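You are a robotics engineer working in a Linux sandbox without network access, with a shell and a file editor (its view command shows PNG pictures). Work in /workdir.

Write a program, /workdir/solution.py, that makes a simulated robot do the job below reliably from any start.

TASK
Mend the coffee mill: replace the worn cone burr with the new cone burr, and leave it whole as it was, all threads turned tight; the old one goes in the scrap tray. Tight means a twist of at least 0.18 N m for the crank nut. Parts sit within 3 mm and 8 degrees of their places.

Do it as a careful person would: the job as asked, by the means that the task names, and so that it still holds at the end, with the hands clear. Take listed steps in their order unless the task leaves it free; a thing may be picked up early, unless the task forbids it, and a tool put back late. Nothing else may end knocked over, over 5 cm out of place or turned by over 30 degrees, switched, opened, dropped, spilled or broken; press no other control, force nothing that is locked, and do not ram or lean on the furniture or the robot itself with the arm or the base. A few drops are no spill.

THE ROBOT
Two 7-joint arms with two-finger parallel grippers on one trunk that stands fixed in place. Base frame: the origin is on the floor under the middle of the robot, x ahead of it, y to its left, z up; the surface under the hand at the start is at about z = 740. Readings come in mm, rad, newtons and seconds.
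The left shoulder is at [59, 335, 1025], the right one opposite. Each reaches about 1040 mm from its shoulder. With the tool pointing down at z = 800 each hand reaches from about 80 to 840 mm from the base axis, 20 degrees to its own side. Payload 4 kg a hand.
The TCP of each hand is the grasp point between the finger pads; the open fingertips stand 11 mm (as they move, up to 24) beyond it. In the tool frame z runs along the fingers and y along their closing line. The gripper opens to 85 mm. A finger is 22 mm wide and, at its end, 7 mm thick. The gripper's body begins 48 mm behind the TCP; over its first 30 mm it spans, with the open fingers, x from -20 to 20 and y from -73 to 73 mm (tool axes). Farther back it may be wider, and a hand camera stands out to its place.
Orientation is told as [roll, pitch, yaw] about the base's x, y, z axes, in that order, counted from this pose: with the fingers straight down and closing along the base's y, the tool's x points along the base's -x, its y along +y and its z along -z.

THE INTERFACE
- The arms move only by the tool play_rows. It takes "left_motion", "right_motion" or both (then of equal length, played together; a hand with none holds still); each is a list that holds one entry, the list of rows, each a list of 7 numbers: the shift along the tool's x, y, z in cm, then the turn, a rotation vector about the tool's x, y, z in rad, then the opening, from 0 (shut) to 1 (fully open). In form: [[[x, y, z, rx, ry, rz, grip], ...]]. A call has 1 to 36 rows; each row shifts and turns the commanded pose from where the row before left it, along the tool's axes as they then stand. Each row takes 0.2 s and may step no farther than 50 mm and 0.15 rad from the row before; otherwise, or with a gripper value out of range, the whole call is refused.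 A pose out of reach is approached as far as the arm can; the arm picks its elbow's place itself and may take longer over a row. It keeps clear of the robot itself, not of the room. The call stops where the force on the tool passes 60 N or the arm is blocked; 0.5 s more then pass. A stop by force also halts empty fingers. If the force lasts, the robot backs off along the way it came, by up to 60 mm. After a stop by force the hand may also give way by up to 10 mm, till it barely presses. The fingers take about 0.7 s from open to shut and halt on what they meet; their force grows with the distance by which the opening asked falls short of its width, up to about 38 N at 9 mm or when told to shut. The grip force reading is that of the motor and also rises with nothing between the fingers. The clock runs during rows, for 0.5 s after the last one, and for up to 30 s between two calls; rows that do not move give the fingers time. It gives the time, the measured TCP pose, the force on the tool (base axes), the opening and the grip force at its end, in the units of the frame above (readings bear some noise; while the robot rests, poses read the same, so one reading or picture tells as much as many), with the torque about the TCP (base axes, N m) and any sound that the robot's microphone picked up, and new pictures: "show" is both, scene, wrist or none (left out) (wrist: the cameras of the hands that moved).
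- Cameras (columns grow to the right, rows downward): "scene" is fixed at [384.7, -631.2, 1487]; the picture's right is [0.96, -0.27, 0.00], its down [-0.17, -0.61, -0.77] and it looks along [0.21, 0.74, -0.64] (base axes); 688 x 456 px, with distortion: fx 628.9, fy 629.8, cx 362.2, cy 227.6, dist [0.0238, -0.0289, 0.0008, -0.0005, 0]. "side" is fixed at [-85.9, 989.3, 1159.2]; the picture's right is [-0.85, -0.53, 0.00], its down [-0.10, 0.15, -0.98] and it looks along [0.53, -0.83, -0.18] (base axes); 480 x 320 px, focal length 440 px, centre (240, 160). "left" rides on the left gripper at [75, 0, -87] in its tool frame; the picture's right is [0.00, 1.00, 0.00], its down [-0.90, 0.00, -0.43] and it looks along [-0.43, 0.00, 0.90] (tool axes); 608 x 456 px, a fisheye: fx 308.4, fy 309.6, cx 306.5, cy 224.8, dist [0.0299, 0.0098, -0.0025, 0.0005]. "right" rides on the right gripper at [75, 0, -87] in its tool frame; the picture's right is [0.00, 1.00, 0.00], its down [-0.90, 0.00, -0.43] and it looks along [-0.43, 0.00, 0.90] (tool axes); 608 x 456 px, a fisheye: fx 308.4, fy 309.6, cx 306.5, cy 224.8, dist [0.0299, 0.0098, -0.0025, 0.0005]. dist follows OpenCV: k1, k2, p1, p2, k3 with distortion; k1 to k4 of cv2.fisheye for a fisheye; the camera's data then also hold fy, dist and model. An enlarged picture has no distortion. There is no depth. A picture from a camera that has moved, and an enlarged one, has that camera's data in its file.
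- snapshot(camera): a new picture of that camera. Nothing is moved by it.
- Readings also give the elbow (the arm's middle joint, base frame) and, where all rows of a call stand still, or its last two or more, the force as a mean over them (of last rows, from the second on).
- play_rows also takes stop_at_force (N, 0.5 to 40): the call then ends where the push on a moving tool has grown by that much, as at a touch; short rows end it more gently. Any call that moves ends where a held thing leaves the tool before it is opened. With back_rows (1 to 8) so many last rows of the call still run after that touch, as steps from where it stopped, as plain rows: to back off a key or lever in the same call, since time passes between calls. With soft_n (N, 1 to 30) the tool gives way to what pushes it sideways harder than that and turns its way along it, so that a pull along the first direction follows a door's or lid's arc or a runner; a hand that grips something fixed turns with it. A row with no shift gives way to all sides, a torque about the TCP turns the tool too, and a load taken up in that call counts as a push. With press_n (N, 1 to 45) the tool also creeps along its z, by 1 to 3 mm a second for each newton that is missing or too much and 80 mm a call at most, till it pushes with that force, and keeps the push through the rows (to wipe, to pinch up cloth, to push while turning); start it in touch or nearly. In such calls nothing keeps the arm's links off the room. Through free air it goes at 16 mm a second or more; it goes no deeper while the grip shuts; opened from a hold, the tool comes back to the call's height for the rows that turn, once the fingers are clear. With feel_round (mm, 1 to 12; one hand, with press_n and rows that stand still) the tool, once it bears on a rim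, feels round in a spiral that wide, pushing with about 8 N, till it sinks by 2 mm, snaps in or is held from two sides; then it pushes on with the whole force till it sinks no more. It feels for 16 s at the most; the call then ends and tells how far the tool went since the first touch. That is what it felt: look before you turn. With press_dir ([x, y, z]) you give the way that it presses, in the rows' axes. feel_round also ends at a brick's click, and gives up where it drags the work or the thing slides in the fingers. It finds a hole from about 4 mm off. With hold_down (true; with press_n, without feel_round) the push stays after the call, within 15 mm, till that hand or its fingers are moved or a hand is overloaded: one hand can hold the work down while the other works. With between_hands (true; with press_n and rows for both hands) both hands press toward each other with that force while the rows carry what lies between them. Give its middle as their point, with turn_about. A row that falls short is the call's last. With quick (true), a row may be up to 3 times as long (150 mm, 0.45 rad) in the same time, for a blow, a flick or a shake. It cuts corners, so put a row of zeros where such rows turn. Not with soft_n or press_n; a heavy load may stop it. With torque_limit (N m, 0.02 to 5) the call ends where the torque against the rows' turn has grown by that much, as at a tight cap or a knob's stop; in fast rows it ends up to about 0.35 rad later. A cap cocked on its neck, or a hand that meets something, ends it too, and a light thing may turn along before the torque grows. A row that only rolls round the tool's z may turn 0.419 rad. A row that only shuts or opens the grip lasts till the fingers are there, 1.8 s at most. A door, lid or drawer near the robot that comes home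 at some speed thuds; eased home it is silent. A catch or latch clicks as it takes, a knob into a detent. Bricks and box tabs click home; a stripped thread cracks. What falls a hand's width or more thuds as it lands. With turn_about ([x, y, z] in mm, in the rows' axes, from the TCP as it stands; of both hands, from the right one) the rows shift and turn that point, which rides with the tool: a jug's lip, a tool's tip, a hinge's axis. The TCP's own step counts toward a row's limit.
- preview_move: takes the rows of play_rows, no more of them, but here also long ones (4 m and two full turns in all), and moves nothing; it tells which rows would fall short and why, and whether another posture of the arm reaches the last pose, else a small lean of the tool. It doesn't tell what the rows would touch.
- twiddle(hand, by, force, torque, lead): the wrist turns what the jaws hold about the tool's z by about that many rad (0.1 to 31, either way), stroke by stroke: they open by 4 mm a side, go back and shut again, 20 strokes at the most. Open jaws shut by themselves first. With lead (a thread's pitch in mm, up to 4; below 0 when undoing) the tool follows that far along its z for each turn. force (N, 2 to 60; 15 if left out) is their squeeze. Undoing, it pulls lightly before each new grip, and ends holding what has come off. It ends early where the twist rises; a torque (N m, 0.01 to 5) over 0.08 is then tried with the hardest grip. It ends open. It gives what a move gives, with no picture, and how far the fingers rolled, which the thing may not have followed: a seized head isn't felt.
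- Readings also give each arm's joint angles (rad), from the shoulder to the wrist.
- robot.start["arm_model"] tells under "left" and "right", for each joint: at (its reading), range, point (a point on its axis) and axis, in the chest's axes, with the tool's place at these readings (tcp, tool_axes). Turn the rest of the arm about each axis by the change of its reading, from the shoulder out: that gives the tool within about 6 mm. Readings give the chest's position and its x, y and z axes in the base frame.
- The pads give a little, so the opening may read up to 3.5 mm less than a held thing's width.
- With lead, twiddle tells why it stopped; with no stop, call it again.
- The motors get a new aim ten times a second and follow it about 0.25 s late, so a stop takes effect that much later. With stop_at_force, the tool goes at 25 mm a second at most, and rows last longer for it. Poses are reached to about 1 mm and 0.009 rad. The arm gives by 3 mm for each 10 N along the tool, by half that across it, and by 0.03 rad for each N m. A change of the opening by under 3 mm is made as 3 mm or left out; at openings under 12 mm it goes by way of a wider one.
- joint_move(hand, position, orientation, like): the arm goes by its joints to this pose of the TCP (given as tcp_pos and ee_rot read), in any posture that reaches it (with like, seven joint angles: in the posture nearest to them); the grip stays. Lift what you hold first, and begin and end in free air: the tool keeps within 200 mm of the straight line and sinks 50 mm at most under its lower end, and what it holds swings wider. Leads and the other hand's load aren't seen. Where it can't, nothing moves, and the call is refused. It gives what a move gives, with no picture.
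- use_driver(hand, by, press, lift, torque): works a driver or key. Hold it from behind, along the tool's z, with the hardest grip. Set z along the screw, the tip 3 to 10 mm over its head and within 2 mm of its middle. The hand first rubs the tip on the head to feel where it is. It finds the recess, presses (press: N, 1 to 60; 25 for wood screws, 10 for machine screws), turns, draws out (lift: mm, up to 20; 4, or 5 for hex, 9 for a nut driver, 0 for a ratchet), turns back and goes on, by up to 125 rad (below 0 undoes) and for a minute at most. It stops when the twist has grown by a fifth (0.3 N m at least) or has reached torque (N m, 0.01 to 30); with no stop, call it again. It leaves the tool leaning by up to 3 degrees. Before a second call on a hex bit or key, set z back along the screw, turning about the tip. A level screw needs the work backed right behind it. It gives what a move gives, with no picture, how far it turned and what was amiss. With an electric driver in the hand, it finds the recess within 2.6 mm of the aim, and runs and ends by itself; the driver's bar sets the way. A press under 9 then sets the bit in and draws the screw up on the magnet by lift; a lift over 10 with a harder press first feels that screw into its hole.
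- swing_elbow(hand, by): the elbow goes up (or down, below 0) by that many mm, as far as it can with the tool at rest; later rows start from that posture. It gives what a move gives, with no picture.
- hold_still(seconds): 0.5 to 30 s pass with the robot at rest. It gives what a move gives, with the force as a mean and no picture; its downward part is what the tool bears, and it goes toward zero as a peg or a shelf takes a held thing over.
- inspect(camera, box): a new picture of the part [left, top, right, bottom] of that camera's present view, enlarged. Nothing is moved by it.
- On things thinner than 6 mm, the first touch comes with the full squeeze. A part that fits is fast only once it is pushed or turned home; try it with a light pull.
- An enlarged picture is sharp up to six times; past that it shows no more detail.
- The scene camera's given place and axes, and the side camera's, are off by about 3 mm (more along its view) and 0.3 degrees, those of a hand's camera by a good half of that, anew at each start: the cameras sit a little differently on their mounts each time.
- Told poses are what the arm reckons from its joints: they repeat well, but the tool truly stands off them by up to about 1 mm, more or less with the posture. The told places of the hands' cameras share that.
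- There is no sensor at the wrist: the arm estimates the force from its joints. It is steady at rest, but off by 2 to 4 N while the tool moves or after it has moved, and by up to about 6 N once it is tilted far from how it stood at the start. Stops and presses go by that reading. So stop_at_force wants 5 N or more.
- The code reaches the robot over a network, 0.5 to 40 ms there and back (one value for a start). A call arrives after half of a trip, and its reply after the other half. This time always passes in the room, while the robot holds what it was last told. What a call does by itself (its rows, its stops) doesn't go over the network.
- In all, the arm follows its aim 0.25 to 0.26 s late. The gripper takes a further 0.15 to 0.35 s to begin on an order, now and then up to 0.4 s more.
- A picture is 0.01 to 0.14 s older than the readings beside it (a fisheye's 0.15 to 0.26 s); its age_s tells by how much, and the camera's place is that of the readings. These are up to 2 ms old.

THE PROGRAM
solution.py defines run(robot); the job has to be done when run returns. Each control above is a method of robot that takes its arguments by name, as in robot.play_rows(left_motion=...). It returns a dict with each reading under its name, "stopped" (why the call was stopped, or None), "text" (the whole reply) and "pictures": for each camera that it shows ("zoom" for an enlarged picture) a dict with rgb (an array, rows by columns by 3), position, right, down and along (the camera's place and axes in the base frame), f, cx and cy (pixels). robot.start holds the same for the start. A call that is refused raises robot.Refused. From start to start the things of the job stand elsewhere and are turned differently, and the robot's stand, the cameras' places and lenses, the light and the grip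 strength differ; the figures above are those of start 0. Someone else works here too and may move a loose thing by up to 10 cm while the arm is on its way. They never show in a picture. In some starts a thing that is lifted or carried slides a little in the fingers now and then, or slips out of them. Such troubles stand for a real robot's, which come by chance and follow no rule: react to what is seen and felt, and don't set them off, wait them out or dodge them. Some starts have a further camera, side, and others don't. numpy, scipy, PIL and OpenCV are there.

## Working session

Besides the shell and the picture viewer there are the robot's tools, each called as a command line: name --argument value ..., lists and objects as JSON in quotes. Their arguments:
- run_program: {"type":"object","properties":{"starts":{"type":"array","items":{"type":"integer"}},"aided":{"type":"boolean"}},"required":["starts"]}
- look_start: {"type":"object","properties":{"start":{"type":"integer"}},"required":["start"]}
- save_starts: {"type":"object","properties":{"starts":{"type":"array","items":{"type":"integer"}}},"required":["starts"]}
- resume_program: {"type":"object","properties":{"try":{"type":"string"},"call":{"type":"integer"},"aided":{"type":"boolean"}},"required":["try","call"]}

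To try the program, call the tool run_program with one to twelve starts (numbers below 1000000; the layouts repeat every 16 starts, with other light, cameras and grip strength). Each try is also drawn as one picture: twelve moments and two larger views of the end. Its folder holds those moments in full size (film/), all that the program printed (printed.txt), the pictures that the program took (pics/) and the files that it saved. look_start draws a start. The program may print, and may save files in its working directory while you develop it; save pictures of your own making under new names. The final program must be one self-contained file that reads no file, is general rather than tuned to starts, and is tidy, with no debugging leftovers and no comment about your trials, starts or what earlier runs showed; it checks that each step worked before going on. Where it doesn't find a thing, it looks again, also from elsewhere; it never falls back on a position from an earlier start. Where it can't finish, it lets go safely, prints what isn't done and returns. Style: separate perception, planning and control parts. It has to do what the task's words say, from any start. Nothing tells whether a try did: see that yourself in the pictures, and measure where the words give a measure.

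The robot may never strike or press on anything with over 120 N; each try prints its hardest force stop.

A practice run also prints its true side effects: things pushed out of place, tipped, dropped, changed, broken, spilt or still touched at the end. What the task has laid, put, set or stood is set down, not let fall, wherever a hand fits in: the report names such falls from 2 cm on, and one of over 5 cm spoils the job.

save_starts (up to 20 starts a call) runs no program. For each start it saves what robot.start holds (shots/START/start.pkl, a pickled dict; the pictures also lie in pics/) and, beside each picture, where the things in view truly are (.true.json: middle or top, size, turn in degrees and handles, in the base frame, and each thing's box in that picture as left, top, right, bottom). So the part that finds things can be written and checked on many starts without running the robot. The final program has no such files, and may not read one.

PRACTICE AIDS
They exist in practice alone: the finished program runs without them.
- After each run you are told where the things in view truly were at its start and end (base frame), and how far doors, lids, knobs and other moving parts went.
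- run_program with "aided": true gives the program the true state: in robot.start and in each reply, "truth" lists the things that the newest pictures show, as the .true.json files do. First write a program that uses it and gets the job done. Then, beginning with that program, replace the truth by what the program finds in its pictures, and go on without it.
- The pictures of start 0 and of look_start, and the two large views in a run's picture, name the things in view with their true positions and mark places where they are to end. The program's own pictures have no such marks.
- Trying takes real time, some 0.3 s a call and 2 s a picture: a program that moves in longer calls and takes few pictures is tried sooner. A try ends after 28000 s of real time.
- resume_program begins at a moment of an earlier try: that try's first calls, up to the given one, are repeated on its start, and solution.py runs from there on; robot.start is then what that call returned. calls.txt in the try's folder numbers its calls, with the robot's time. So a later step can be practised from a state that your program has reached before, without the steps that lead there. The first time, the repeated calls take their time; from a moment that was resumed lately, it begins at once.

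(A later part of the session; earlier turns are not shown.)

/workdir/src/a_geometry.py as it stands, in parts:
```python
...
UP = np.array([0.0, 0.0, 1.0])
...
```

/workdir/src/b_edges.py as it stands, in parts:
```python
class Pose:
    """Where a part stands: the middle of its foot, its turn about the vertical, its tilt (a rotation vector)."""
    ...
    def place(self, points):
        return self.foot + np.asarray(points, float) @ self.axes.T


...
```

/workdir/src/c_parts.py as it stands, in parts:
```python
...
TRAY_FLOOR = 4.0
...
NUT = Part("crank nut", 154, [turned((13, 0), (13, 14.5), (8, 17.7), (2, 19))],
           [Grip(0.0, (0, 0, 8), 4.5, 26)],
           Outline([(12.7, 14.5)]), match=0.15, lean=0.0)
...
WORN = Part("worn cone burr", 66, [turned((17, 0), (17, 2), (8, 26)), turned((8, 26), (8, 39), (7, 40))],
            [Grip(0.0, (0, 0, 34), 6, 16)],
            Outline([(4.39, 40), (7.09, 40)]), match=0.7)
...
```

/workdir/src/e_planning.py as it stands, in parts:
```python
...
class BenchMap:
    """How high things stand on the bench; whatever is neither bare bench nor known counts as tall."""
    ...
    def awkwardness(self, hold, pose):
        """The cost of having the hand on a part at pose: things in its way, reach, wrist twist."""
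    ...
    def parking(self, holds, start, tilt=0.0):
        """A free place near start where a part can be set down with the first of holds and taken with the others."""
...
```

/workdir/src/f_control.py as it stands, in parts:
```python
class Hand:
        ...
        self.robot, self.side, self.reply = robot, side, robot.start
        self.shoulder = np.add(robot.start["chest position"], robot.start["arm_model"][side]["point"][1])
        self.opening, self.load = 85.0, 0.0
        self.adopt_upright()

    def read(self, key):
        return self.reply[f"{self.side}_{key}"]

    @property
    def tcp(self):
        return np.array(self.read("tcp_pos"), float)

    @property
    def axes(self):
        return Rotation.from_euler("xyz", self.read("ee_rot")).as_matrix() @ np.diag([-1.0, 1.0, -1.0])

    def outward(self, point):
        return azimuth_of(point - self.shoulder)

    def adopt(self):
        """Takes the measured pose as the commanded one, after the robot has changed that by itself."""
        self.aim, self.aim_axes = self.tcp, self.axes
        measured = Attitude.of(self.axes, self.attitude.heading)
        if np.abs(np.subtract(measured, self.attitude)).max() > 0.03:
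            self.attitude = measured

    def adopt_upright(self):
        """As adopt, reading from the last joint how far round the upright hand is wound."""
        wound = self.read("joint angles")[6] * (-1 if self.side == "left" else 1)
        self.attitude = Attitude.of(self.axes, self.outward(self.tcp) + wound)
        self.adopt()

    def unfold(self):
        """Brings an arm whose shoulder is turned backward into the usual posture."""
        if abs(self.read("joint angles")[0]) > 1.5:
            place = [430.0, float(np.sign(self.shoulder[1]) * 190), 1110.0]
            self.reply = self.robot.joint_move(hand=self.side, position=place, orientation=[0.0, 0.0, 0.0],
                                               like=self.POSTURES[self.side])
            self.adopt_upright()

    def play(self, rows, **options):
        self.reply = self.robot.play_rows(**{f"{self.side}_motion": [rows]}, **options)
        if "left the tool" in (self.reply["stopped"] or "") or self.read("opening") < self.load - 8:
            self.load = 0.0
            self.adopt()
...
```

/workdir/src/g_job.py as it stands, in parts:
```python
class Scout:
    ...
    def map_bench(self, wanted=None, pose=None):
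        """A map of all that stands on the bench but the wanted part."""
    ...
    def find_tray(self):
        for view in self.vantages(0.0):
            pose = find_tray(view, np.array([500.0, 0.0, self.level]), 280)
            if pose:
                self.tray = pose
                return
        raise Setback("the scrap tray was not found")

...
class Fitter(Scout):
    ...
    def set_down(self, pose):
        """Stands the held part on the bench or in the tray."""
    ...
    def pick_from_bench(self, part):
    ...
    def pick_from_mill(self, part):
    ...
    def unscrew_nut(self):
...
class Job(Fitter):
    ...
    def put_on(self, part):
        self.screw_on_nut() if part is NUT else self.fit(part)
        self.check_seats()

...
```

```bash
cd /workdir && cat src/g_job.py dev/spy.py dev/build.sh dev/pv.py
```

```text
class Scout:
    """Finds things with the camera of the working hand and keeps what is known of them."""

    def __init__(self, robot):
        self.hands = {side: Hand(robot, side) for side in ("left", "right")}
        self.hand = self.eye = self.mill = self.tray = None
        self.level = BENCH
        self.fitted = [WORN, RING, HOPPER, CRANK, NUT]
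        self.loose = {}
        self.turns = {}

    def use_hand(self, side):
        for hand in self.hands.values():
            if hand.side != side:
                if hand is self.hand:
                    self.go_high(0.0, 0.0)
                hand.move(np.array([330.0, 500.0 * np.sign(hand.shoulder[1]), 1120.0]))
        self.hand = self.hands[side]
        self.hand.unfold()
        self.eye = Eye(self.hand)
        for sideways in (0.0, -120.0, 120.0):
            self.go_high(sideways, LEAN)
            if self.eye.calibrate():
                break

    def rise(self):
        """Takes the hand up, clear of everything on the bench."""
        hand = self.hand
        if hand.aim[2] < self.level + 225:
            place = at_height(hand.aim, self.level + 235)
            while np.linalg.norm(place - WRIST * hand.axes[:, 2] - hand.shoulder) > ARM_SPAN[1] - 5:
                place -= direction(hand.outward(place)) * 5
            hand.move(place)

    def go_high(self, sideways, lean):
        self.rise()
        self.hand.move(np.array([480.0, sideways, self.level + 320]), Attitude(0.0, lean), 85.0)

    def approach(self, tcp, attitude, opening):
        """Brings the empty hand to a pose from above."""
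        hand = self.hand
        if level_distance(hand.aim, tcp) > 30 or np.abs(np.subtract(attitude, hand.attitude)).max() > 0.3:
            self.rise()
            hand.move(at_height(tcp, max(tcp[2], self.level + 235)), attitude, opening)
        hand.move(tcp, attitude, opening)

    def hover(self, point, height, heading, lean=LEAN, opening=85.0):
        """Brings the fingertips of the empty hand to this height over point."""
        attitude = Attitude(heading, lean)
        tip = attitude.axes @ lowest_corner(20.0, attitude.axes)
        self.approach(at_height(point, self.level + height) - tip, attitude, opening)

    def vantages(self, lean):
        """Pictures of the bench from one place after another."""
        for sideways, leaning in ((0.0, lean), (0.0, LEAN - lean), (-130.0, 0.33), (130.0, 0.33)):
            self.go_high(sideways, leaning)
            yield self.eye.overview()

    def seat_of(self, part):
        return Pose(self.mill.foot + UP * part.seat, self.mill.yaw + self.turns.get(part, 0.0))

    def map_bench(self, wanted=None, pose=None):
        """A map of all that stands on the bench but the wanted part."""
        things = [(MILL_SOLID, self.mill), (TRAY_SOLID, self.tray)]
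        things += [(part.solid, self.seat_of(part)) for part in self.fitted]
        things += [(part.solid, place) for part, place in self.loose.items() if part is not wanted]
        obstacles = [place.place(piece) for solid, place in things for piece in solid]
        harmless = [pose.place(piece) for piece in wanted.solid] if wanted else []
        return BenchMap(next(self.vantages(0.0)), self.level, self.hand.shoulder, obstacles, harmless)

    def mill_outline(self):
        return MILL_WITH_HOPPER if HOPPER in self.fitted else MILL_BARE

    def see_mill(self, foot):
        """Measures the mill from straight above foot; gives the picture, or None if the mill is not there."""
        nearer = min(self.hands.values(), key=lambda hand: level_distance(hand.shoulder, foot))
        if nearer is not self.hand and (self.mill is None or level_distance(foot, self.mill.foot) > 20):
            self.use_hand(nearer.side)
        self.hover(foot, 205, self.hand.outward(foot))
        view = self.eye.close_up(at_height(foot, self.level + 100), 105)
        pose = measure_mill(view, self.mill_outline(), foot, 35)
        if pose is None:
            return None
        if self.mill is None:
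            self.level = pose.foot[2]
        else:
            pose.yaw = self.mill.yaw + wrap(pose.yaw - self.mill.yaw, np.pi / 2)
        self.mill = Pose(at_height(pose.foot, self.level), pose.yaw)
        return view

    def spot_mill(self):
        """Likely places of the mill, the likeliest first."""
        for view in self.vantages(LEAN):
            for pose in search_level(view, self.mill_outline(), np.array([600.0, 0.0, self.level]), 240, 2.0,
                                     np.radians(np.arange(0, 90, 3)), count=3):
                near = min(level_distance(hand.shoulder, pose.foot) for hand in self.hands.values())
                if pose.quality > 0.4 and near < 800:
                    yield pose.foot

    def find_mill(self):
        """Measures the mill where it was or else wherever it is now; gives the picture from above."""
        for foot in itertools.chain([self.mill.foot] if self.mill else [], self.spot_mill()):
            view = self.see_mill(foot)
            if view and level_distance(foot, self.mill.foot) > 8:
                view = self.see_mill(self.mill.foot)
            if view:
                return view
        raise Setback("the mill was not found")

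    def see_shaft(self):
        foot = measure_shaft(self.eye.close_up(self.mill.foot + UP * SHAFT_TOP, 22), self.mill.foot)
        if foot is None:
            raise Setback("the shaft is not where it was")
        self.mill.foot = foot

    def find_tray(self):
        for view in self.vantages(0.0):
            pose = find_tray(view, np.array([500.0, 0.0, self.level]), 280)
            if pose:
                self.tray = pose
                return
        raise Setback("the scrap tray was not found")

    def find_standing(self, part):
        """Looks over the whole bench for a part that stands upright on it; tells whether it is there."""
        outline, yaws = (CRANK_WHOLE, np.arange(0, 2 * np.pi, 0.05)) if part is CRANK else (part.outline, (0.0,))
        for view in self.vantages(0.0):
            for guess in search_level(view, outline, np.array([500.0, -80.0, self.level]), 400, 1.0 + (part is CRANK),
                                      yaws, 5):
                pose = self.eye.locate(part, guess, 8, any_turn=True, check_colour=True)
                if pose:
                    self.loose[part] = pose
                    return True
        return False

    def survey(self):
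        self.use_hand("left")
        view = self.find_mill()
        for part in (CRANK, HOPPER):
            self.turns[part] = measure_turn(view, part, self.seat_of(part)).yaw - self.mill.yaw
        self.find_tray()
        if not self.find_standing(NEW):
            raise Setback(f"the {NEW.name} was not found")


class Fitter(Scout):
    """Takes, carries, sets down and fits the parts."""

    PITCH = 1.25
    CRANK_SAG = 0.157

    def __init__(self, robot):
        super().__init__(robot)
        self.hold = None
        self.crank_drag = np.radians(4.0)

    def held_pose(self):
        hand, hold = self.hand, self.hold
        heading = Attitude.of(hand.axes, hand.attitude.heading).heading
        return Pose(hand.tcp + hand.axes @ hold.offset, heading + hold.twist)

    def close_on(self, hold, pose):
        """Lowers the open hand round the part and shuts it."""
        hand, name = self.hand, hold.part.name
        tcp, attitude = hold.tool(pose)
        hand.move(at_height(tcp, hand.aim[2]), attitude, hold.width + 16)
        hand.move(at_height(tcp, min(hand.aim[2], tcp[2] + 28)))
        if not hand.feel(tcp, 8.0) and not hand.feel(tcp, 8.0):
            raise Setback(f"something is in the way of the {name}")
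        miss = (hand.axes.T @ (tcp - hand.tcp)) * (1, 0, 1)
        hand.grip(0.0)
        note("grip", name, hand.read("opening"), hand.read("gripper_force"), hand.tcp - tcp)
        if abs(hand.read("opening") - hold.width + 0.6) > 2.0:
            hand.grip(hold.width + 16)
            raise Setback(f"the {name} is not between the fingers")
        hand.load, self.hold = hold.width, replace(hold, offset=hold.offset + miss)

    def carry(self, foot, yaw=None):
        """Takes the held part, upright, to foot."""
        yaw = self.hand.attitude.heading + self.hold.twist if yaw is None else yaw
        self.hand.move(*self.hold.tool(Pose(foot, yaw)))

    def lift_to(self, height, force=12.0):
        """Draws the held part straight up, stopping if it sticks."""
        hand = self.hand
        target = hand.aim + UP * max(self.level + height - self.held_pose().foot[2], 0.0)
        if not any(hand.feel(target, force) for _ in range(3)):
            raise Setback(f"the {self.hold.part.name} did not come off")

    def check_hold(self):
        """Measures how the part sits in the hand now."""
        hand, hold = self.hand, self.hold
        part, expected = hold.part, self.held_pose()
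        fixed_axis = {NUT: 0, CRANK: 1}.get(part)
        pose = self.eye.locate(part, expected, 8, "xyz" if fixed_axis is None else "xy")
        if pose is None:
            raise Setback(f"the {part.name} has shifted in the fingers")
        offset = hand.axes.T @ (pose.foot - hand.tcp)
        if fixed_axis is not None:
            ray = offset + hand.axes.T @ UP * part.face - self.eye.lens.origin
            offset += ray * (hold.offset - offset)[fixed_axis] / ray[fixed_axis]
        note("hold", part.name, turn(-UP * hand.attitude.heading) @ hand.axes @ (offset - hold.offset), np.degrees(pose.yaw - expected.yaw))
        hold.offset = offset
        hold.twist += wrap(pose.yaw - expected.yaw)

    def lower_to(self, pose, beyond=7.0):
        """Lowers the held part until it bears on something; tells how far over pose it ended."""
        hand, gap = self.hand, np.inf
        tcp, _ = self.hold.tool(pose)
        for _ in range(8):
            hand.feel(tcp - UP * beyond, 7.0, 3.5)
            before, gap = gap, hand.tcp[2] - tcp[2]
            note("lowered", self.hold.part.name, gap, hand.read("wrist_force"))
            if gap < 2.5 or before - gap < 1.5:
                break
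        return gap

    def release(self):
        width, self.hold = self.hold.width, None
        self.hand.grip(width + 16)

    def set_down(self, pose):
        """Stands the held part on the bench or in the tray."""
        part = self.hold.part
        self.carry(at_height(pose.foot, self.held_pose().foot[2]), pose.yaw)
        self.carry(pose.foot + UP * 22)
        if abs(self.lower_to(pose)) > 4:
            raise Setback(f"the {part.name} did not come to stand")
        self.release()
        self.hand.move(self.hand.aim + UP * 45)
        seen = self.eye.locate(part, pose, 8)
        if seen is None:
            raise Setback(f"the {part.name} does not stand where it was put")
        self.loose[part] = seen

    def mill_hold(self, part):
        """How the part is held at the mill."""
        seat, heading = self.seat_of(part), self.hand.outward(self.mill.foot)
        if part is CRANK:
            heading += wrap(seat.yaw + np.pi / 2 - heading, np.pi)
        return Hold.planned(part, seat, heading)

    def bench_holds(self, part, pose):
        """The ways to hold a standing part with which it can be fitted."""
        outward = self.hand.outward(pose.foot)
        if part is CRANK:
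            headings = [outward + wrap(pose.yaw - self.mill_hold(part).twist - outward)]
        else:
            headings = outward + np.arange(-1.5, 1.51, 0.1)
        return [Hold.planned(part, pose, heading) for heading in headings]

    def fitting_yaw(self, hold, extra_turn=0.0):
        """The yaw with which the held part goes onto the shaft."""
        yaw = self.hand.outward(self.mill.foot) + hold.twist
        if hold.part.period:
            yaw += wrap(self.seat_of(hold.part).yaw + extra_turn - yaw, hold.part.period)
        return yaw

    def pick_from_bench(self, part):
        pose = self.loose.pop(part)
        bench = self.map_bench(part, pose)

        def cost(hold):
            askew = self.fitting_yaw(hold) - hold.twist - self.hand.outward(self.mill.foot)
            return bench.awkwardness(hold, pose) + 60 * askew ** 2

        hold = min(self.bench_holds(part, pose), key=cost)
        heading = pose.yaw - hold.twist
        self.hover(pose.foot, 75, heading, part.lean, hold.width + 30)
        seen = self.eye.locate(part, pose, 12, check_colour=True)
        if seen is None:
            raise Setback(f"the {part.name} is not where it was")
        seen.yaw = pose.yaw + wrap(seen.yaw - pose.yaw)
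        self.close_on(Hold.planned(part, seen, heading + seen.yaw - pose.yaw), seen)
        return bench

    def pick_from_mill(self, part):
        view = self.find_mill()
        hold = self.mill_hold(part)
        self.hover(self.mill.foot, 195, self.seat_of(part).yaw - hold.twist, opening=hold.width + 16)
        self.see_shaft()
        pose = self.seat_of(part)
        if part is CRANK:
            pose.yaw += wrap(measure_turn(view, part, pose).yaw - pose.yaw)
            pose = Pose(pose.foot + UP * 1.4, pose.yaw, np.cross(UP, direction(pose.yaw)) * self.CRANK_SAG)
        self.fitted.remove(part)
        self.close_on(Hold.planned(part, pose, pose.yaw - hold.twist), pose)
        if part is CRANK:
            self.carry(self.held_pose().foot)
        self.lift_to(SHAFT_TOP + 10)
        self.check_hold()

    def over_shaft(self, height):
        """The upright tool's TCP over the shaft, as near to height as the arm reaches."""
        foot = self.mill.foot
        return at_height(foot, min(self.level + height, upright_ceiling(self.hand.shoulder, foot)))

    def unscrew_nut(self):
        self.find_mill()
        hand, hold = self.hand, self.mill_hold(NUT)
        _, attitude = hold.tool(self.seat_of(NUT))
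        hand.move(self.over_shaft(240) - direction(attitude.heading) * 30 + UP * 30, attitude, hold.width + 16)
        hand.move(self.over_shaft(210))
        view = self.eye.close_up(self.mill.foot + UP * 126, 60)
        rim = search_level(view, HOPPER_RIM, self.mill.foot, 8, 0.4)[0]
        rim = fit_outline(view, HOPPER_RIM, rim, "xy", (1.2, 0.8, 0.4))
        note("rim", rim.foot, rim.quality)
        if rim.quality < 0.2:
            raise Setback("the mill is not where it was")
        self.mill.foot = rim.foot
        self.fitted.remove(NUT)
        self.close_on(hold, self.seat_of(NUT))
        hold, self.hold, seated = self.hold, None, hand.tcp
        for turns in range(1, 16):
            if "come off" in hand.twiddle(by=-2 * np.pi, force=30, lead=-self.PITCH)[1]:
                break
            place = seated + UP * min(turns * self.PITCH, 8.0)
            hand.move(place, attitude, hold.width + 12)
            hand.grip(0.0)
            if hand.feel(place + UP * 6, 7.0, 1.5):
                break
            hand.move(place)
        else:
            hand.grip(hold.width + 16)
            raise Setback("the nut did not come off")
        hand.load, self.hold = hold.width, hold
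        hand.move(at_height(hand.aim, max(self.over_shaft(205)[2], hand.aim[2])), Attitude(hand.attitude.heading, 0.0))
        self.rise()
        self.check_hold()

    def bring_over_shaft(self):
        """Carries the held part beside the shaft's tip, measures both, and centres it just over the tip."""
        hold, part = self.hold, self.hold.part
        extra_turn = self.crank_drag if part is CRANK else 0.0
        yaw = self.fitting_yaw(hold, extra_turn)
        back = direction(yaw - hold.twist) * (28 if part is CRANK else 1.4 * part.radius + 12)
        high = self.level + SHAFT_TOP + (24 if part in (CRANK, NUT) else 12)
        self.carry(at_height(self.held_pose().foot, high))
        self.carry(at_height(self.mill.foot - back, high), yaw)
        self.see_shaft()
        self.check_hold()
        pose = Pose(self.mill.foot + UP * (SHAFT_TOP + 4), self.fitting_yaw(hold, extra_turn))
        self.hand.settle(*hold.tool(pose))
        return pose.yaw

    def fit(self, part):
        """Lowers a part from the bench down the shaft to its seat."""
        self.pick_from_bench(part)
        yaw = self.bring_over_shaft()
        seat = Pose(self.seat_of(part).foot, yaw)
        gap = self.lower_to(seat, 0.5 if part is CRANK else 7.0)
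        if part is CRANK:
            self.check_hold()
            gap = self.held_pose().foot[2] - seat.foot[2]
        if abs(gap) > 3:
            raise Setback(f"the {part.name} did not go down to its seat")
        self.release()
        self.fitted.append(part)
        self.hand.feel(at_height(self.hand.aim, self.level + 215))

    def screw_on_nut(self):
        hand = self.hand
        self.pick_from_bench(NUT)
        yaw = self.bring_over_shaft()
        thread = Pose(self.mill.foot + UP * (SHAFT_TOP - 3), yaw)
        if abs(self.lower_to(thread)) > 2.5:
            raise Setback("the nut did not find the shaft")
        attitude, start, rolled, self.hold = hand.attitude, hand.tcp, 0.0, None
        self.fitted.append(NUT)
        while rolled < 70:
            turned, reason = hand.twiddle(by=2 * np.pi, force=15, lead=self.PITCH, torque=0.3)
            rolled += turned
            hand.move(start - UP * min(rolled / (2 * np.pi) * self.PITCH, 7.0), attitude, NUT.grip.width + 12)
            if reason:
                break
        hand.twiddle(by=2, force=15, lead=self.PITCH, torque=0.3)
        hand.grip(NUT.grip.width + 16)
        hand.move(at_height(hand.aim, self.over_shaft(205)[2]))


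class Job(Fitter):
    """The order of the work, and what to do when a step goes wrong."""

    ORDER = [NEW, RING, HOPPER, CRANK, NUT]

    def __init__(self, robot):
        super().__init__(robot)
        self.misfit = WORN
        self.scrapped = False

    def take_off(self, part):
        if part is WORN:
            self.find_tray()
        bench = self.map_bench()
        self.unscrew_nut() if part is NUT else self.pick_from_mill(part)
        if part is self.misfit:
            self.misfit = None
        if part is WORN:
            self.put_in_tray(bench)
        else:
            self.set_down(bench.parking([self.hold], self.mill.foot))

    def put_in_tray(self, bench):
        def best_place():
            spot = self.tray.foot + UP * TRAY_FLOOR
            yaws = self.hand.outward(spot) + self.hold.twist + np.arange(-1.5, 1.51, 0.1)
            return min((Pose(spot, yaw) for yaw in yaws), key=lambda pose: bench.awkwardness(self.hold, pose))

        pose = best_place()
        self.carry(at_height(pose.foot, self.held_pose().foot[2]), pose.yaw)
        tray = find_tray(self.eye.overview(), self.tray.foot, 130)
        if tray is None:
            raise Setback("the scrap tray is not where it was")
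        self.tray = tray
        self.set_down(best_place())
        self.scrapped = True

    def put_on(self, part):
        self.screw_on_nut() if part is NUT else self.fit(part)
        self.check_seats()

    def check_seats(self):
        view = self.find_mill()
        for part in (CRANK, HOPPER):
            if part in self.fitted:
                seat = self.seat_of(part)
                note("seated", part.name, np.degrees(wrap(measure_turn(view, part, seat).yaw - seat.yaw, part.period)))

    def retrieve(self, part):
        if not self.find_standing(part):
            raise RuntimeError(f"the {part.name} was not found")

    def recover(self):
        if self.hand.load:
            raise RuntimeError("still holding")
        self.hold = None
        self.rise()

    def next_step(self):
        """The step that is due, and its part; None when the job is done."""
        for part in (WORN, *self.ORDER):
            if part not in self.fitted and part not in self.loose:
                return self.retrieve, part
        if self.misfit:
            return self.take_off, self.fitted[-1]
        if not self.scrapped:
            return (lambda part: self.put_in_tray(self.pick_from_bench(part))), WORN
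        if len(self.fitted) < len(self.ORDER):
            return self.put_on, self.ORDER[len(self.fitted)]
        return None

    def mend(self):
        self.survey()
        setbacks = 0
        while due := self.next_step():
            step, part = due
            try:
                step(part)
            except Setback as setback:
                note("setback", part.name, str(setback))
                setbacks += 1
                if setbacks > 6:
                    raise
                self.recover()
        self.go_high(0.0, 0.0)


def run(robot):
    job = Job(robot)
    try:
        job.mend()
    except (Setback, RuntimeError) as setback:
        print("Not done:", setback)

import pickle as _pk, sys as _sys
_LOG=open('log.txt','w'); _ST={'n':0,'t':0,'T':{},'last':{}}
_NAMES={'crank':'mill crank','hopper':'mill hopper','new cone burr':'cone burr'}
def extra(r):
    return ' / '.join(l for l in r['text'].split('\n') if not l.startswith(('left_','right_','chest','t:')) and 'joints allow' not in l)[:330]
def _f(a):
    if isinstance(a,(np.ndarray,list)): return '['+' '.join(f'{x:.2f}' for x in a)+']'
    return f'{a:.2f}' if isinstance(a,(float,np.floating)) else str(a)
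def _tr(n):
    t=_ST['T'].get(_NAMES.get(n,n))
    return '' if not t or 'centre' not in t else f" <T {t['centre'][0]:.0f} {t['centre'][1]:.0f} z{t['foot_top_z'][0]:.0f} y{t['yaw']:.0f} t{t.get('tilt')}>"
def note(*a):
    n='coffee mill' if a[0] in('shaft','mill','rim') else (a[1] if len(a)>1 and isinstance(a[1],str) else None)
    print(_ST['n'],f"{_ST['t']:.0f}s",*map(_f,a),_tr(n) if n else '',file=_LOG,flush=True)
class _Spy:
    def __init__(s,r): s._r=r; s.start=r.start; s.Refused=r.Refused; _ST['T']={t['name']:t for t in r.start.get('truth') or []}
    def __getattr__(s,name):
        f=getattr(s._r,name)
        def g(**k):
            _ST['n']+=1; r=f(**k); _ST['t']=r.get('t',_ST['t'])
            if r.get('pictures'):
                _ST['T']={t['name']:t for t in r.get('truth') or []}
                for c,p in r['pictures'].items(): _pk.dump(dict({k:v for k,v in p.items() if k!='rgb'},truth=r.get('truth'),read=_ST['last']),open(f"cam{_ST['n']:03d}.pkl",'wb'))
            elif 'left_tcp_pos' in r:
                _ST['last']={k:v for k,v in r.items() if k not in('pictures','text','truth')}
                e=extra(r)
                if name=='play_rows' and e and any(w in e.lower() for w in('sound','heard','thud','left the','slip','slid')): note('text',e)
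            return r
        return g
_run=run
def run(robot):
    try: _run(_Spy(robot))
    finally: note('end')
cd /workdir; cat src/[a-g]_*.py dev/spy.py > solution.py; python3 -m py_compile solution.py
import sys,glob,pickle,numpy as np
from PIL import Image
sys.path.insert(0,'/workdir/dev'); from mont import mont
def files(run):
    cams=sorted(glob.glob(f'/workdir/runs/{run}/cam*.pkl')); pics=sorted(glob.glob(f'/workdir/runs/{run}/pics/*.png'),key=lambda f:int(f.split('/')[-1].split('_')[0]))[-len(cams):]
    return {int(c.split('cam')[-1][:-4]):(c,p) for c,p in zip(cams,pics)}
def pic(run,n):
    c,p=files(run)[n]; return dict(pickle.load(open(c,'rb')),rgb=np.array(Image.open(p).convert('RGB')))
if __name__=='__main__':
    fs=[]
    for a in sys.argv[1:]:
        if '_' in a: run=a; continue
        fs.append(files(run)[int(a)][1])
    mont(fs,'/workdir/dev/m1.png',min(len(fs),4),400)
```

```bash
cd /workdir && cat runs/025_start0/log.txt | head -60; tail -8 runs/025_start17/log.txt; python3 dev/pv.py 025_start0 153 025_start17 $(ls runs/025_start17/cam*.pkl | tail -1 | sed 's/.*cam0*//;s/.pkl//')
```

```text
4 15s calibrate [-2.10 -1.13 -2.18] 0.89 
9 21s mill [677.97 28.95 739.10] 18.26 0.90 0.71  <T 678 29 z740 y-72 t0>
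9 21s turn crank 288.26 0.88 0.76  <T 691 -11 z884 y-72 t0>
9 21s turn hopper 108.40 0.45 0.32  <T 678 29 z826 y-72 t0>
11 25s tray [516.00 56.00 739.10] 0.96 2.86 
14 26s measure new cone burr [632.91 -105.13 739.10] 0.99 1.00 1.04  <T 634 -106 z740 y164 t0>
19 33s mill [678.35 28.66 739.08] 18.27 0.89 0.72  <T 678 29 z740 y-72 t0>
22 37s rim [678.21 28.62 739.10] 0.54  <T 678 29 z740 y-72 t0>
26 44s grip crank nut 25.30 37.40 [-0.31 0.18 0.57]  <T 678 29 z894 y-72 t0>
27 85s twiddle [678.10 28.50 922.30] 38.40 fingers rolled: -6.283 / strokes: 4 
32 131s twiddle [678.00 28.50 923.20] 38.40 fingers rolled: -6.283 / strokes: 4 
37 178s twiddle [677.90 28.40 924.30] 38.40 fingers rolled: -6.283 / strokes: 4 
42 224s twiddle [678.00 28.30 925.60] 38.40 fingers rolled: -6.283 / strokes: 4 
47 270s twiddle [678.20 28.10 926.90] 38.40 fingers rolled: -6.283 / strokes: 4 
52 316s twiddle [678.10 28.40 928.20] 38.40 fingers rolled: -6.283 / strokes: 4 
57 374s twiddle [678.10 28.30 929.20] 38.70 fingers rolled: -6.283 / strokes: 6 
63 381s measure crank nut [669.47 32.85 946.60] 0.66 0.56 1.64  <T 669 33 z947 y91 t0>
63 381s hold crank nut [-0.00 -0.20 -0.83] 0.00  <T 669 33 z947 y91 t0>
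63 381s parking crank nut [566.00 -52.00 739.10] -0.60 140.36  <T 669 33 z947 y91 t0>
66 388s lowered crank nut -0.42 [-0.20 -0.20 -0.40]  <T 669 33 z947 y91 t0>
69 391s measure crank nut [566.66 -52.86 739.10] 0.87 0.43 1.64  <T 566 -53 z740 y83 t0>
75 400s mill [678.34 28.95 738.82] 18.25 0.90 0.74  <T 678 29 z740 y-72 t0>
78 405s shaft [677.91 28.24 739.10] 0.93 1.00  <T 678 29 z740 y-72 t0>
78 405s turn crank 289.31 0.87 0.53  <T 691 -13 z871 y-72 t9>
82 412s grip crank 25.60 37.30 [0.02 2.12 -0.31]  <T 691 -13 z871 y-72 t9>
85 415s measure crank [677.44 29.12 913.18] 0.87 0.86  <T 691 -11 z914 y-71 t1>
86 415s turn crank 288.90 0.49 0.38  <T 691 -11 z913 y-71 t1>
86 415s hold crank [-0.64 -0.00 -1.54] -0.54  <T 691 -11 z913 y-71 t1>
86 415s parking crank [488.40 -59.02 739.10] -0.80 203.01  <T 691 -11 z913 y-71 t1>
89 424s lowered crank -0.91 [2.20 1.30 1.50]  <T 691 -11 z913 y-71 t1>
92 426s measure crank [489.04 -60.41 739.10] 0.87 0.89  <T 458 -89 z740 y-137 t0>
93 426s turn crank 223.50 0.22 0.17  <T 458 -89 z740 y-137 t0>
99 437s mill [678.08 28.78 739.21] 18.27 0.96 0.82  <T 678 29 z740 y-72 t0>
101 439s shaft [678.08 27.94 739.10] 0.97 1.00  <T 678 29 z740 y-72 t0>
105 445s grip hopper 19.20 37.10 [-0.14 0.01 0.08]  <T 678 29 z826 y-72 t0>
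107 450s measure hopper [677.15 27.63 913.54] 0.71 0.62  <T 677 28 z915 y-72 t0>
108 450s turn hopper 108.47 0.48 0.33  <T 677 28 z915 y-72 t0>
108 450s hold hopper [0.02 -0.01 -0.55] 0.23  <T 677 28 z915 y-72 t0>
108 450s parking hopper [386.00 -28.00 739.10] -1.20 258.30  <T 677 28 z915 y-72 t0>
111 458s lowered hopper -0.25 [2.00 1.10 0.50]  <T 677 28 z915 y-72 t0>
114 460s measure hopper [385.77 -28.11 739.10] 0.77 0.64  <T 386 -28 z740 y-114 t0>
115 460s turn hopper 65.89 0.85 0.47  <T 386 -28 z740 y-114 t0>
121 471s mill [677.99 28.82 739.43] 18.25 0.96 0.84  <T 678 29 z740 y-72 t0>
123 473s shaft [678.20 29.02 739.10] 0.96 1.00  <T 678 29 z740 y-72 t0>
127 480s grip ring burr 56.00 37.50 [0.53 -0.57 0.24]  <T 678 29 z806 y-72 t0>
129 485s measure ring burr [677.84 29.24 913.19] 0.89 0.97  <T 677 30 z914 y-71 t0>
129 485s hold ring burr [0.47 0.01 -0.71] 0.00  <T 677 30 z914 y-71 t0>
129 485s parking ring burr [554.00 -136.00 739.10] -0.80 218.68  <T 677 30 z914 y-71 t0>
132 492s lowered ring burr -0.30 [1.30 0.40 -2.80]  <T 677 30 z914 y-71 t0>
135 495s measure ring burr [554.18 -136.66 739.10] 0.96 0.97  <T 554 -136 z740 y-91 t0>
138 501s tray [516.00 56.00 739.10] 0.96 2.86 
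143 507s mill [678.15 28.97 739.31] 18.28 0.97 0.97  <T 678 29 z740 y-72 t0>
145 508s shaft [678.26 28.36 739.10] 0.94 1.00  <T 678 29 z740 y-72 t0>
149 514s grip worn cone burr 16.00 37.90 [0.07 0.06 0.36]  <T 678 29 z806 y-72 t0>
151 520s measure worn cone burr [677.69 28.45 912.94] 0.67 0.95 1.65  <T 677 29 z914 y-72 t0>
151 520s hold worn cone burr [0.43 -0.17 -0.44] 0.00  <T 677 29 z914 y-72 t0>
153 522s tray [518.00 54.00 739.10] 0.47 1.82 
153 522s tray [560.00 114.00 739.10] 0.43 0.99 
153 522s tray [580.00 142.00 739.10] 0.42 0.99 
153 522s setback worn cone burr the scrap tray is not where it was  <T 515 57 z914 y-77 t0>
150 481s grip worn cone burr 15.60 34.30 [-0.18 -0.26 0.12]  <T 678 -30 z806 y-145 t0>
152 487s measure worn cone burr [678.75 -30.48 913.65] 0.70 0.94 1.70  <T 678 -30 z915 y-144 t0>
152 487s hold worn cone burr [0.24 -0.51 0.03] 0.00  <T 678 -30 z915 y-144 t0>
154 489s tray [602.00 106.00 738.94] 0.44 1.02 
154 489s tray [554.00 46.00 738.94] 0.43 1.29 
154 489s tray [518.00 56.00 738.94] 0.43 1.81 
154 489s setback worn cone burr the scrap tray is not where it was  <T 517 52 z914 y-130 t0>
154 489s end 
```

View /workdir/dev/m1.png

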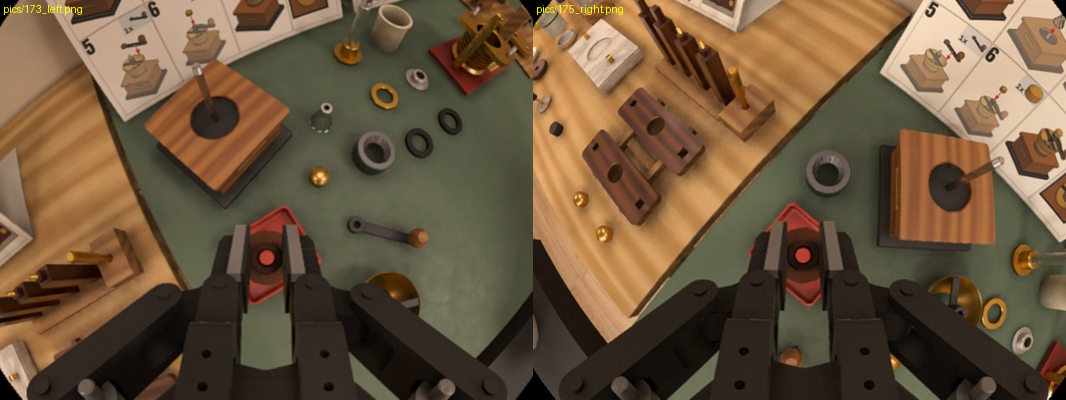

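```bash
cd /workdir && python3 - <<'E'
import re
p='src/g_job.py'; s=open(p).read()
a=s.index("    def take_off(self, part):"); b=s.index("    def put_on(self, part):")
s=s[:a]+'''    @property
    def scrapped(self):
        inside = (self.loose[WORN].place(WORN.middle) - self.tray.foot) @ self.tray.axes
        return abs(inside[0]) < 38 and abs(inside[1]) < 30

    def take_off(self, part):
        if part is WORN:
            self.find_tray()
        self.map_bench()
        self.unscrew_nut() if part is NUT else self.pick_from_mill(part)
        if part is self.misfit:
            self.misfit = None
        if part is WORN:
            self.put_in_tray()
        else:
            self.set_down(self.bench.parking([self.hold], self.mill.foot))

    def put_in_tray(self):
        spot = self.tray.foot + UP * TRAY_FLOOR
        yaws = self.hand.outward(spot) + self.hold.twist + np.arange(-1.5, 1.51, 0.1)
        self.set_down(min((Pose(spot, yaw) for yaw in yaws), key=lambda pose: self.bench.awkwardness(self.hold, pose)))
        self.find_tray()

    def scrap(self, part):
        self.find_tray()
        self.pick_from_bench(part)
        self.put_in_tray()

'''+s[b:]
s=s.replace("        self.scrapped = False\n","")
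s=s.replace("return (lambda part: self.put_in_tray(self.pick_from_bench(part))), WORN","return self.scrap, WORN")
s=s.replace("return BenchMap(next(","self.bench = BenchMap(next(")
s=s.replace("self.hand = self.eye = self.mill = self.tray = None","self.hand = self.eye = self.mill = self.tray = self.bench = None")
s=s.replace("        bench = self.map_bench(part, pose)","        self.map_bench(part, pose)").replace("return bench.awkwardness(hold, pose) + 60","return self.bench.awkwardness(hold, pose) + 60").replace("        return bench\n","")
open(p,'w').write(s)
E
sh dev/build.sh
```

```text
(no output)
```

run_program --starts '[0,17]' --aided true

```text
start 0: the program ran to its end; ended at 949 s after 286 calls; force stops 0; side effects: none; picture: runs/026_start0/film.png
truly, at the start (base frame, mm): coffee mill middle [678.0, 29.0, 822.0], turned -72.0 degrees; cone burr middle [634.0, -106.0, 760.0], turned 164.0 degrees; ring burr middle [678.0, 29.0, 820.0], turned -72.0 degrees; mill hopper middle [678.0, 29.0, 855.0], turned -72.0 degrees; mill crank middle [691.0, -11.0, 903.0], turned -72.0 degrees; crank nut middle [678.0, 29.0, 903.0], turned -72.0 degrees; worn cone burr middle [678.0, 29.0, 826.0], turned -72.0 degrees; scrap tray top [516.0, 54.0, 744.0], turned -90.0 degrees; valve needle middle [611.0, 231.0, 798.0], turned -90.0 degrees; tower shelf middle [421.0, 324.0, 760.0], turned -90.0 degrees; upper post middle [611.0, 278.0, 811.0], turned -90.0 degrees; piston seal middle [531.0, -221.0, 744.0], turned -90.0 degrees; dome nut middle [341.0, 284.0, 749.0], turned -90.0 degrees; tower shelf middle [511.0, 324.0, 760.0], turned -90.0 degrees; upper post middle [611.0, 324.0, 811.0], turned -90.0 degrees; shelf rest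 middle [466.0, 324.0, 747.0], turned -90.0 degrees
truly, at the end (base frame, mm): coffee mill middle [678.0, 29.0, 822.0], turned -72.0 degrees; cone burr middle [678.0, 28.0, 826.0], turned 175.0 degrees; ring burr middle [678.0, 28.0, 820.0], turned -74.0 degrees; mill hopper middle [678.0, 29.0, 855.0], turned -72.0 degrees; mill crank middle [689.0, -12.0, 903.0], turned -76.0 degrees; crank nut middle [678.0, 29.0, 903.0], turned -93.0 degrees; worn cone burr middle [516.0, 56.0, 764.0], turned -77.0 degrees; scrap tray top [516.0, 54.0, 744.0], turned -90.0 degrees; scrap tray middle [516.0, 54.0, 750.0], turned -90.0 degrees; valve needle middle [611.0, 231.0, 798.0], turned -90.0 degrees; piston seal middle [531.0, -221.0, 744.0], turned -90.0 degrees; upper post middle [611.0, 278.0, 811.0], turned -90.0 degrees; spacer ring middle [621.0, -221.0, 744.0], turned -90.0 degrees; piston middle [716.0, -221.0, 804.0], turned -90.0 degrees; upper post middle [611.0, 324.0, 811.0], turned -90.0 degrees; spare group head middle [606.0, -486.0, 819.0], turned -90.0 degrees

start 17: the program ran to its end; ended at 919 s after 288 calls; force stops 0; side effects: none; picture: runs/026_start17/film.png
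truly, at the start (base frame, mm): coffee mill middle [678.0, -30.0, 822.0], turned -145.0 degrees; cone burr middle [514.0, -56.0, 760.0], turned 49.0 degrees; ring burr middle [678.0, -30.0, 820.0], turned -145.0 degrees; mill hopper middle [678.0, -30.0, 855.0], turned -145.0 degrees; mill crank middle [644.0, -54.0, 903.0], turned -145.0 degrees; crank nut middle [678.0, -30.0, 903.0], turned -145.0 degrees; worn cone burr middle [678.0, -30.0, 826.0], turned -145.0 degrees; scrap tray top [516.0, 54.0, 744.0], turned -90.0 degrees; valve needle middle [611.0, 231.0, 798.0], turned -90.0 degrees; scrap tray middle [516.0, 54.0, 750.0], turned -90.0 degrees; upper post middle [611.0, 278.0, 811.0], turned -90.0 degrees; tower shelf middle [421.0, 324.0, 760.0], turned -90.0 degrees; upper post middle [611.0, 324.0, 811.0], turned -90.0 degrees; dome nut middle [341.0, 284.0, 749.0], turned -90.0 degrees; tower shelf middle [511.0, 324.0, 760.0], turned -90.0 degrees; piston seal middle [531.0, -221.0, 744.0], turned -90.0 degrees
truly, at the end (base frame, mm): coffee mill middle [678.0, -30.0, 822.0], turned -145.0 degrees; cone burr middle [679.0, -30.0, 826.0], turned 46.0 degrees; ring burr middle [679.0, -30.0, 820.0], turned -143.0 degrees; mill hopper middle [679.0, -30.0, 855.0], turned -144.0 degrees; mill crank middle [643.0, -52.0, 903.0], turned -148.0 degrees; crank nut middle [678.0, -30.0, 903.0], turned -172.0 degrees; worn cone burr middle [518.0, 52.0, 764.0], turned -130.0 degrees; scrap tray top [516.0, 54.0, 744.0], turned -90.0 degrees; scrap tray middle [516.0, 54.0, 750.0], turned -90.0 degrees; valve needle middle [611.0, 231.0, 798.0], turned -90.0 degrees; piston seal middle [531.0, -221.0, 744.0], turned -90.0 degrees; dome nut middle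 [341.0, 364.0, 749.0], turned -90.0 degrees; upper post middle [611.0, 278.0, 811.0], turned -90.0 degrees; spacer ring middle [621.0, -221.0, 744.0], turned -90.0 degrees; tower shelf middle [421.0, 324.0, 760.0], turned -90.0 degrees; lower post middle [611.0, 416.0, 818.0], turned -90.0 degrees
```

```bash
cd /workdir && sed -n '/grip worn/,$p' runs/026_start0/log.txt | cut -c1-260; cat runs/026_start0/printed.txt runs/026_start17/printed.txt
```

```text
149 515s grip worn cone burr 16.00 37.50 [0.45 -0.36 0.21]  <T 678 29 z806 y-72 t0>
151 520s measure worn cone burr [677.64 28.09 913.07] 0.67 0.95 1.67  <T 677 28 z914 y-72 t0>
151 520s hold worn cone burr [-0.57 0.22 -0.90] 0.00  <T 677 28 z914 y-72 t0>
154 527s lowered worn cone burr -0.30 [0.50 1.00 0.00]  <T 677 28 z914 y-72 t0>
157 530s measure worn cone burr [516.11 55.27 743.24] 0.78 0.91 1.77  <T 516 56 z744 y-77 t0>
160 535s tray [516.00 56.00 739.24] 0.95 2.75 
165 542s measure new cone burr [634.00 -106.06 739.24] 0.99 1.00 1.01  <T 634 -106 z740 y164 t0>
169 548s grip new cone burr 14.70 37.80 [-0.15 0.37 -0.39]  <T 634 -106 z740 y164 t0>
172 552s shaft [678.42 28.39 739.24] 0.90 0.95  <T 678 29 z740 y-72 t0>
173 552s measure new cone burr [645.73 43.64 915.38] 0.89 0.98 1.12  <T 645 44 z916 y174 t0>
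173 552s hold new cone burr [0.31 -0.05 -0.46] 0.00  <T 645 44 z916 y174 t0>
176 562s lowered new cone burr -0.26 [0.30 -0.30 -0.20]  <T 645 44 z916 y174 t0>
180 570s mill [678.37 28.97 739.02] 18.23 0.96 0.97  <T 678 29 z740 y-72 t0>
185 579s measure ring burr [555.25 -137.25 739.24] 0.97 0.81  <T 555 -137 z740 y-92 t0>
189 586s grip ring burr 56.00 37.00 [-0.04 -0.15 -0.01]  <T 555 -137 z740 y-92 t0>
192 591s shaft [678.65 28.40 739.24] 0.79 0.79  <T 678 29 z740 y-72 t0>
193 591s measure ring burr [632.51 52.09 913.58] 0.82 0.94  <T 632 52 z914 y-74 t0>
193 591s hold ring burr [-0.11 -0.08 -0.77] 0.00  <T 632 52 z914 y-74 t0>
196 601s lowered ring burr -0.27 [2.20 0.40 -1.40]  <T 632 52 z914 y-74 t0>
200 609s mill [678.29 29.13 739.14] 18.22 0.96 0.80  <T 678 29 z740 y-72 t0>
205 619s measure hopper [387.06 -28.17 739.24] 0.79 0.67  <T 386 -28 z740 y-114 t0>
206 619s turn hopper 66.03 0.91 0.62  <T 386 -28 z740 y-114 t0>
210 625s grip hopper 19.20 38.00 [-0.31 -0.07 -0.16]  <T 386 -28 z740 y-114 t0>
213 630s shaft [678.82 28.53 739.24] 0.81 0.71  <T 678 29 z740 y-72 t0>
214 630s measure hopper [611.88 64.87 914.73] 0.72 0.62  <T 611 65 z916 y-72 t0>
215 630s turn hopper 107.97 0.46 0.33  <T 611 65 z916 y-72 t0>
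215 630s hold hopper [-0.02 0.03 -0.39] -0.12  <T 611 65 z916 y-72 t0>
218 639s lowered hopper -0.59 [1.50 0.80 -1.00]  <T 611 65 z916 y-72 t0>
222 645s mill [678.20 29.19 739.14] 18.20 0.96 0.84  <T 678 29 z740 y-72 t0>
222 645s turn hopper 107.62 0.83 0.51  <T 678 29 z826 y-72 t0>
222 645s seated hopper -0.53  <T 678 29 z826 y-72 t0>
227 655s measure crank [488.09 -60.40 739.24] 0.91 0.99  <T 457 -89 z740 y-137 t0>
228 655s turn crank 223.40 0.51 0.36  <T 457 -89 z740 y-137 t0>
232 662s grip crank 25.60 38.00 [0.13 0.48 0.72]  <T 457 -89 z740 y-137 t0>
235 668s shaft [677.59 29.09 739.24] 0.82 0.75  <T 678 29 z740 y-72 t0>
236 668s measure crank [652.22 19.79 927.20] 0.85 0.80  <T 668 -19 z927 y-68 t0>
237 668s turn crank 291.54 0.51 0.36  <T 668 -19 z927 y-68 t0>
237 668s hold crank [0.45 -0.01 0.97] -0.51  <T 668 -19 z927 y-68 t0>
240 674s lowered crank 0.97 [2.20 -0.60 0.50]  <T 668 -19 z927 y-68 t0>
241 674s measure crank [677.28 28.39 884.25] 0.69 0.78  <T 693 -10 z884 y-68 t0>
242 674s turn crank 292.45 0.40 0.20  <T 693 -10 z884 y-68 t0>
242 674s hold crank [-0.10 0.00 0.39] 0.35  <T 693 -10 z884 y-68 t0>
248 683s mill [678.66 28.81 739.21] 18.19 0.90 0.74  <T 678 29 z740 y-72 t0>
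248 683s turn crank 289.34 0.83 0.50  <T 692 -13 z871 y-71 t8>
248 683s seated crank 1.24  <T 692 -13 z871 y-71 t8>
248 683s turn hopper 107.45 0.53 0.39  <T 678 29 z826 y-72 t0>
248 683s seated hopper -0.69  <T 678 29 z826 y-72 t0>
253 691s measure crank nut [566.93 -52.48 739.24] 0.88 0.47 1.63  <T 567 -52 z740 y-77 t0>
257 698s grip crank nut 25.60 37.80 [0.07 0.18 0.63]  <T 567 -52 z740 y-77 t0>
260 702s shaft [677.89 28.22 739.24] 0.81 0.80  <T 678 29 z740 y-72 t0>
261 702s measure crank nut [652.31 41.61 926.94] 0.68 0.36 1.62  <T 652 42 z927 y-67 t0>
261 702s hold crank nut [-0.00 -0.06 -0.45] 0.00  <T 652 42 z927 y-67 t0>
264 706s lowered crank nut 0.45 [0.80 0.40 1.00]  <T 652 42 z927 y-67 t0>
265 739s twiddle [678.50 28.30 927.50] 38.70 fingers rolled: 6.283 / strokes: 4 
267 774s twiddle [677.90 28.40 926.70] 38.40 fingers rolled: 6.283 / strokes: 4 
269 807s twiddle [677.90 28.30 925.00] 38.40 fingers rolled: 6.283 / strokes: 4 
271 842s twiddle [678.40 28.10 923.20] 38.40 fingers rolled: 6.283 / strokes: 4 
273 876s twiddle [678.20 28.50 923.60] 38.40 fingers rolled: 6.283 / strokes: 4 
275 909s twiddle [678.60 27.60 920.90] 38.40 fingers rolled: 6.283 / strokes: 4 
277 923s twiddle [678.20 28.60 922.00] 38.40 fingers rolled: 0.017 / strokes: 2 / stopped: the twist at the wrist rose to the torque asked for 
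279 937s twiddle [678.40 28.40 922.20] 39.70 fingers rolled: 0.297 / strokes: 2 / stopped: the twist at the wrist rose to the torque asked for 
285 946s mill [678.50 28.96 738.90] 18.24 0.90 0.73  <T 678 29 z740 y-72 t0>
285 946s turn crank 284.80 0.85 0.69  <T 689 -12 z884 y-76 t0>
285 946s seated crank -3.34  <T 689 -12 z884 y-76 t0>
285 946s turn hopper 107.48 0.56 0.41  <T 678 29 z826 y-72 t0>
285 946s seated hopper -0.71  <T 678 29 z826 y-72 t0>
286 949s end 
```

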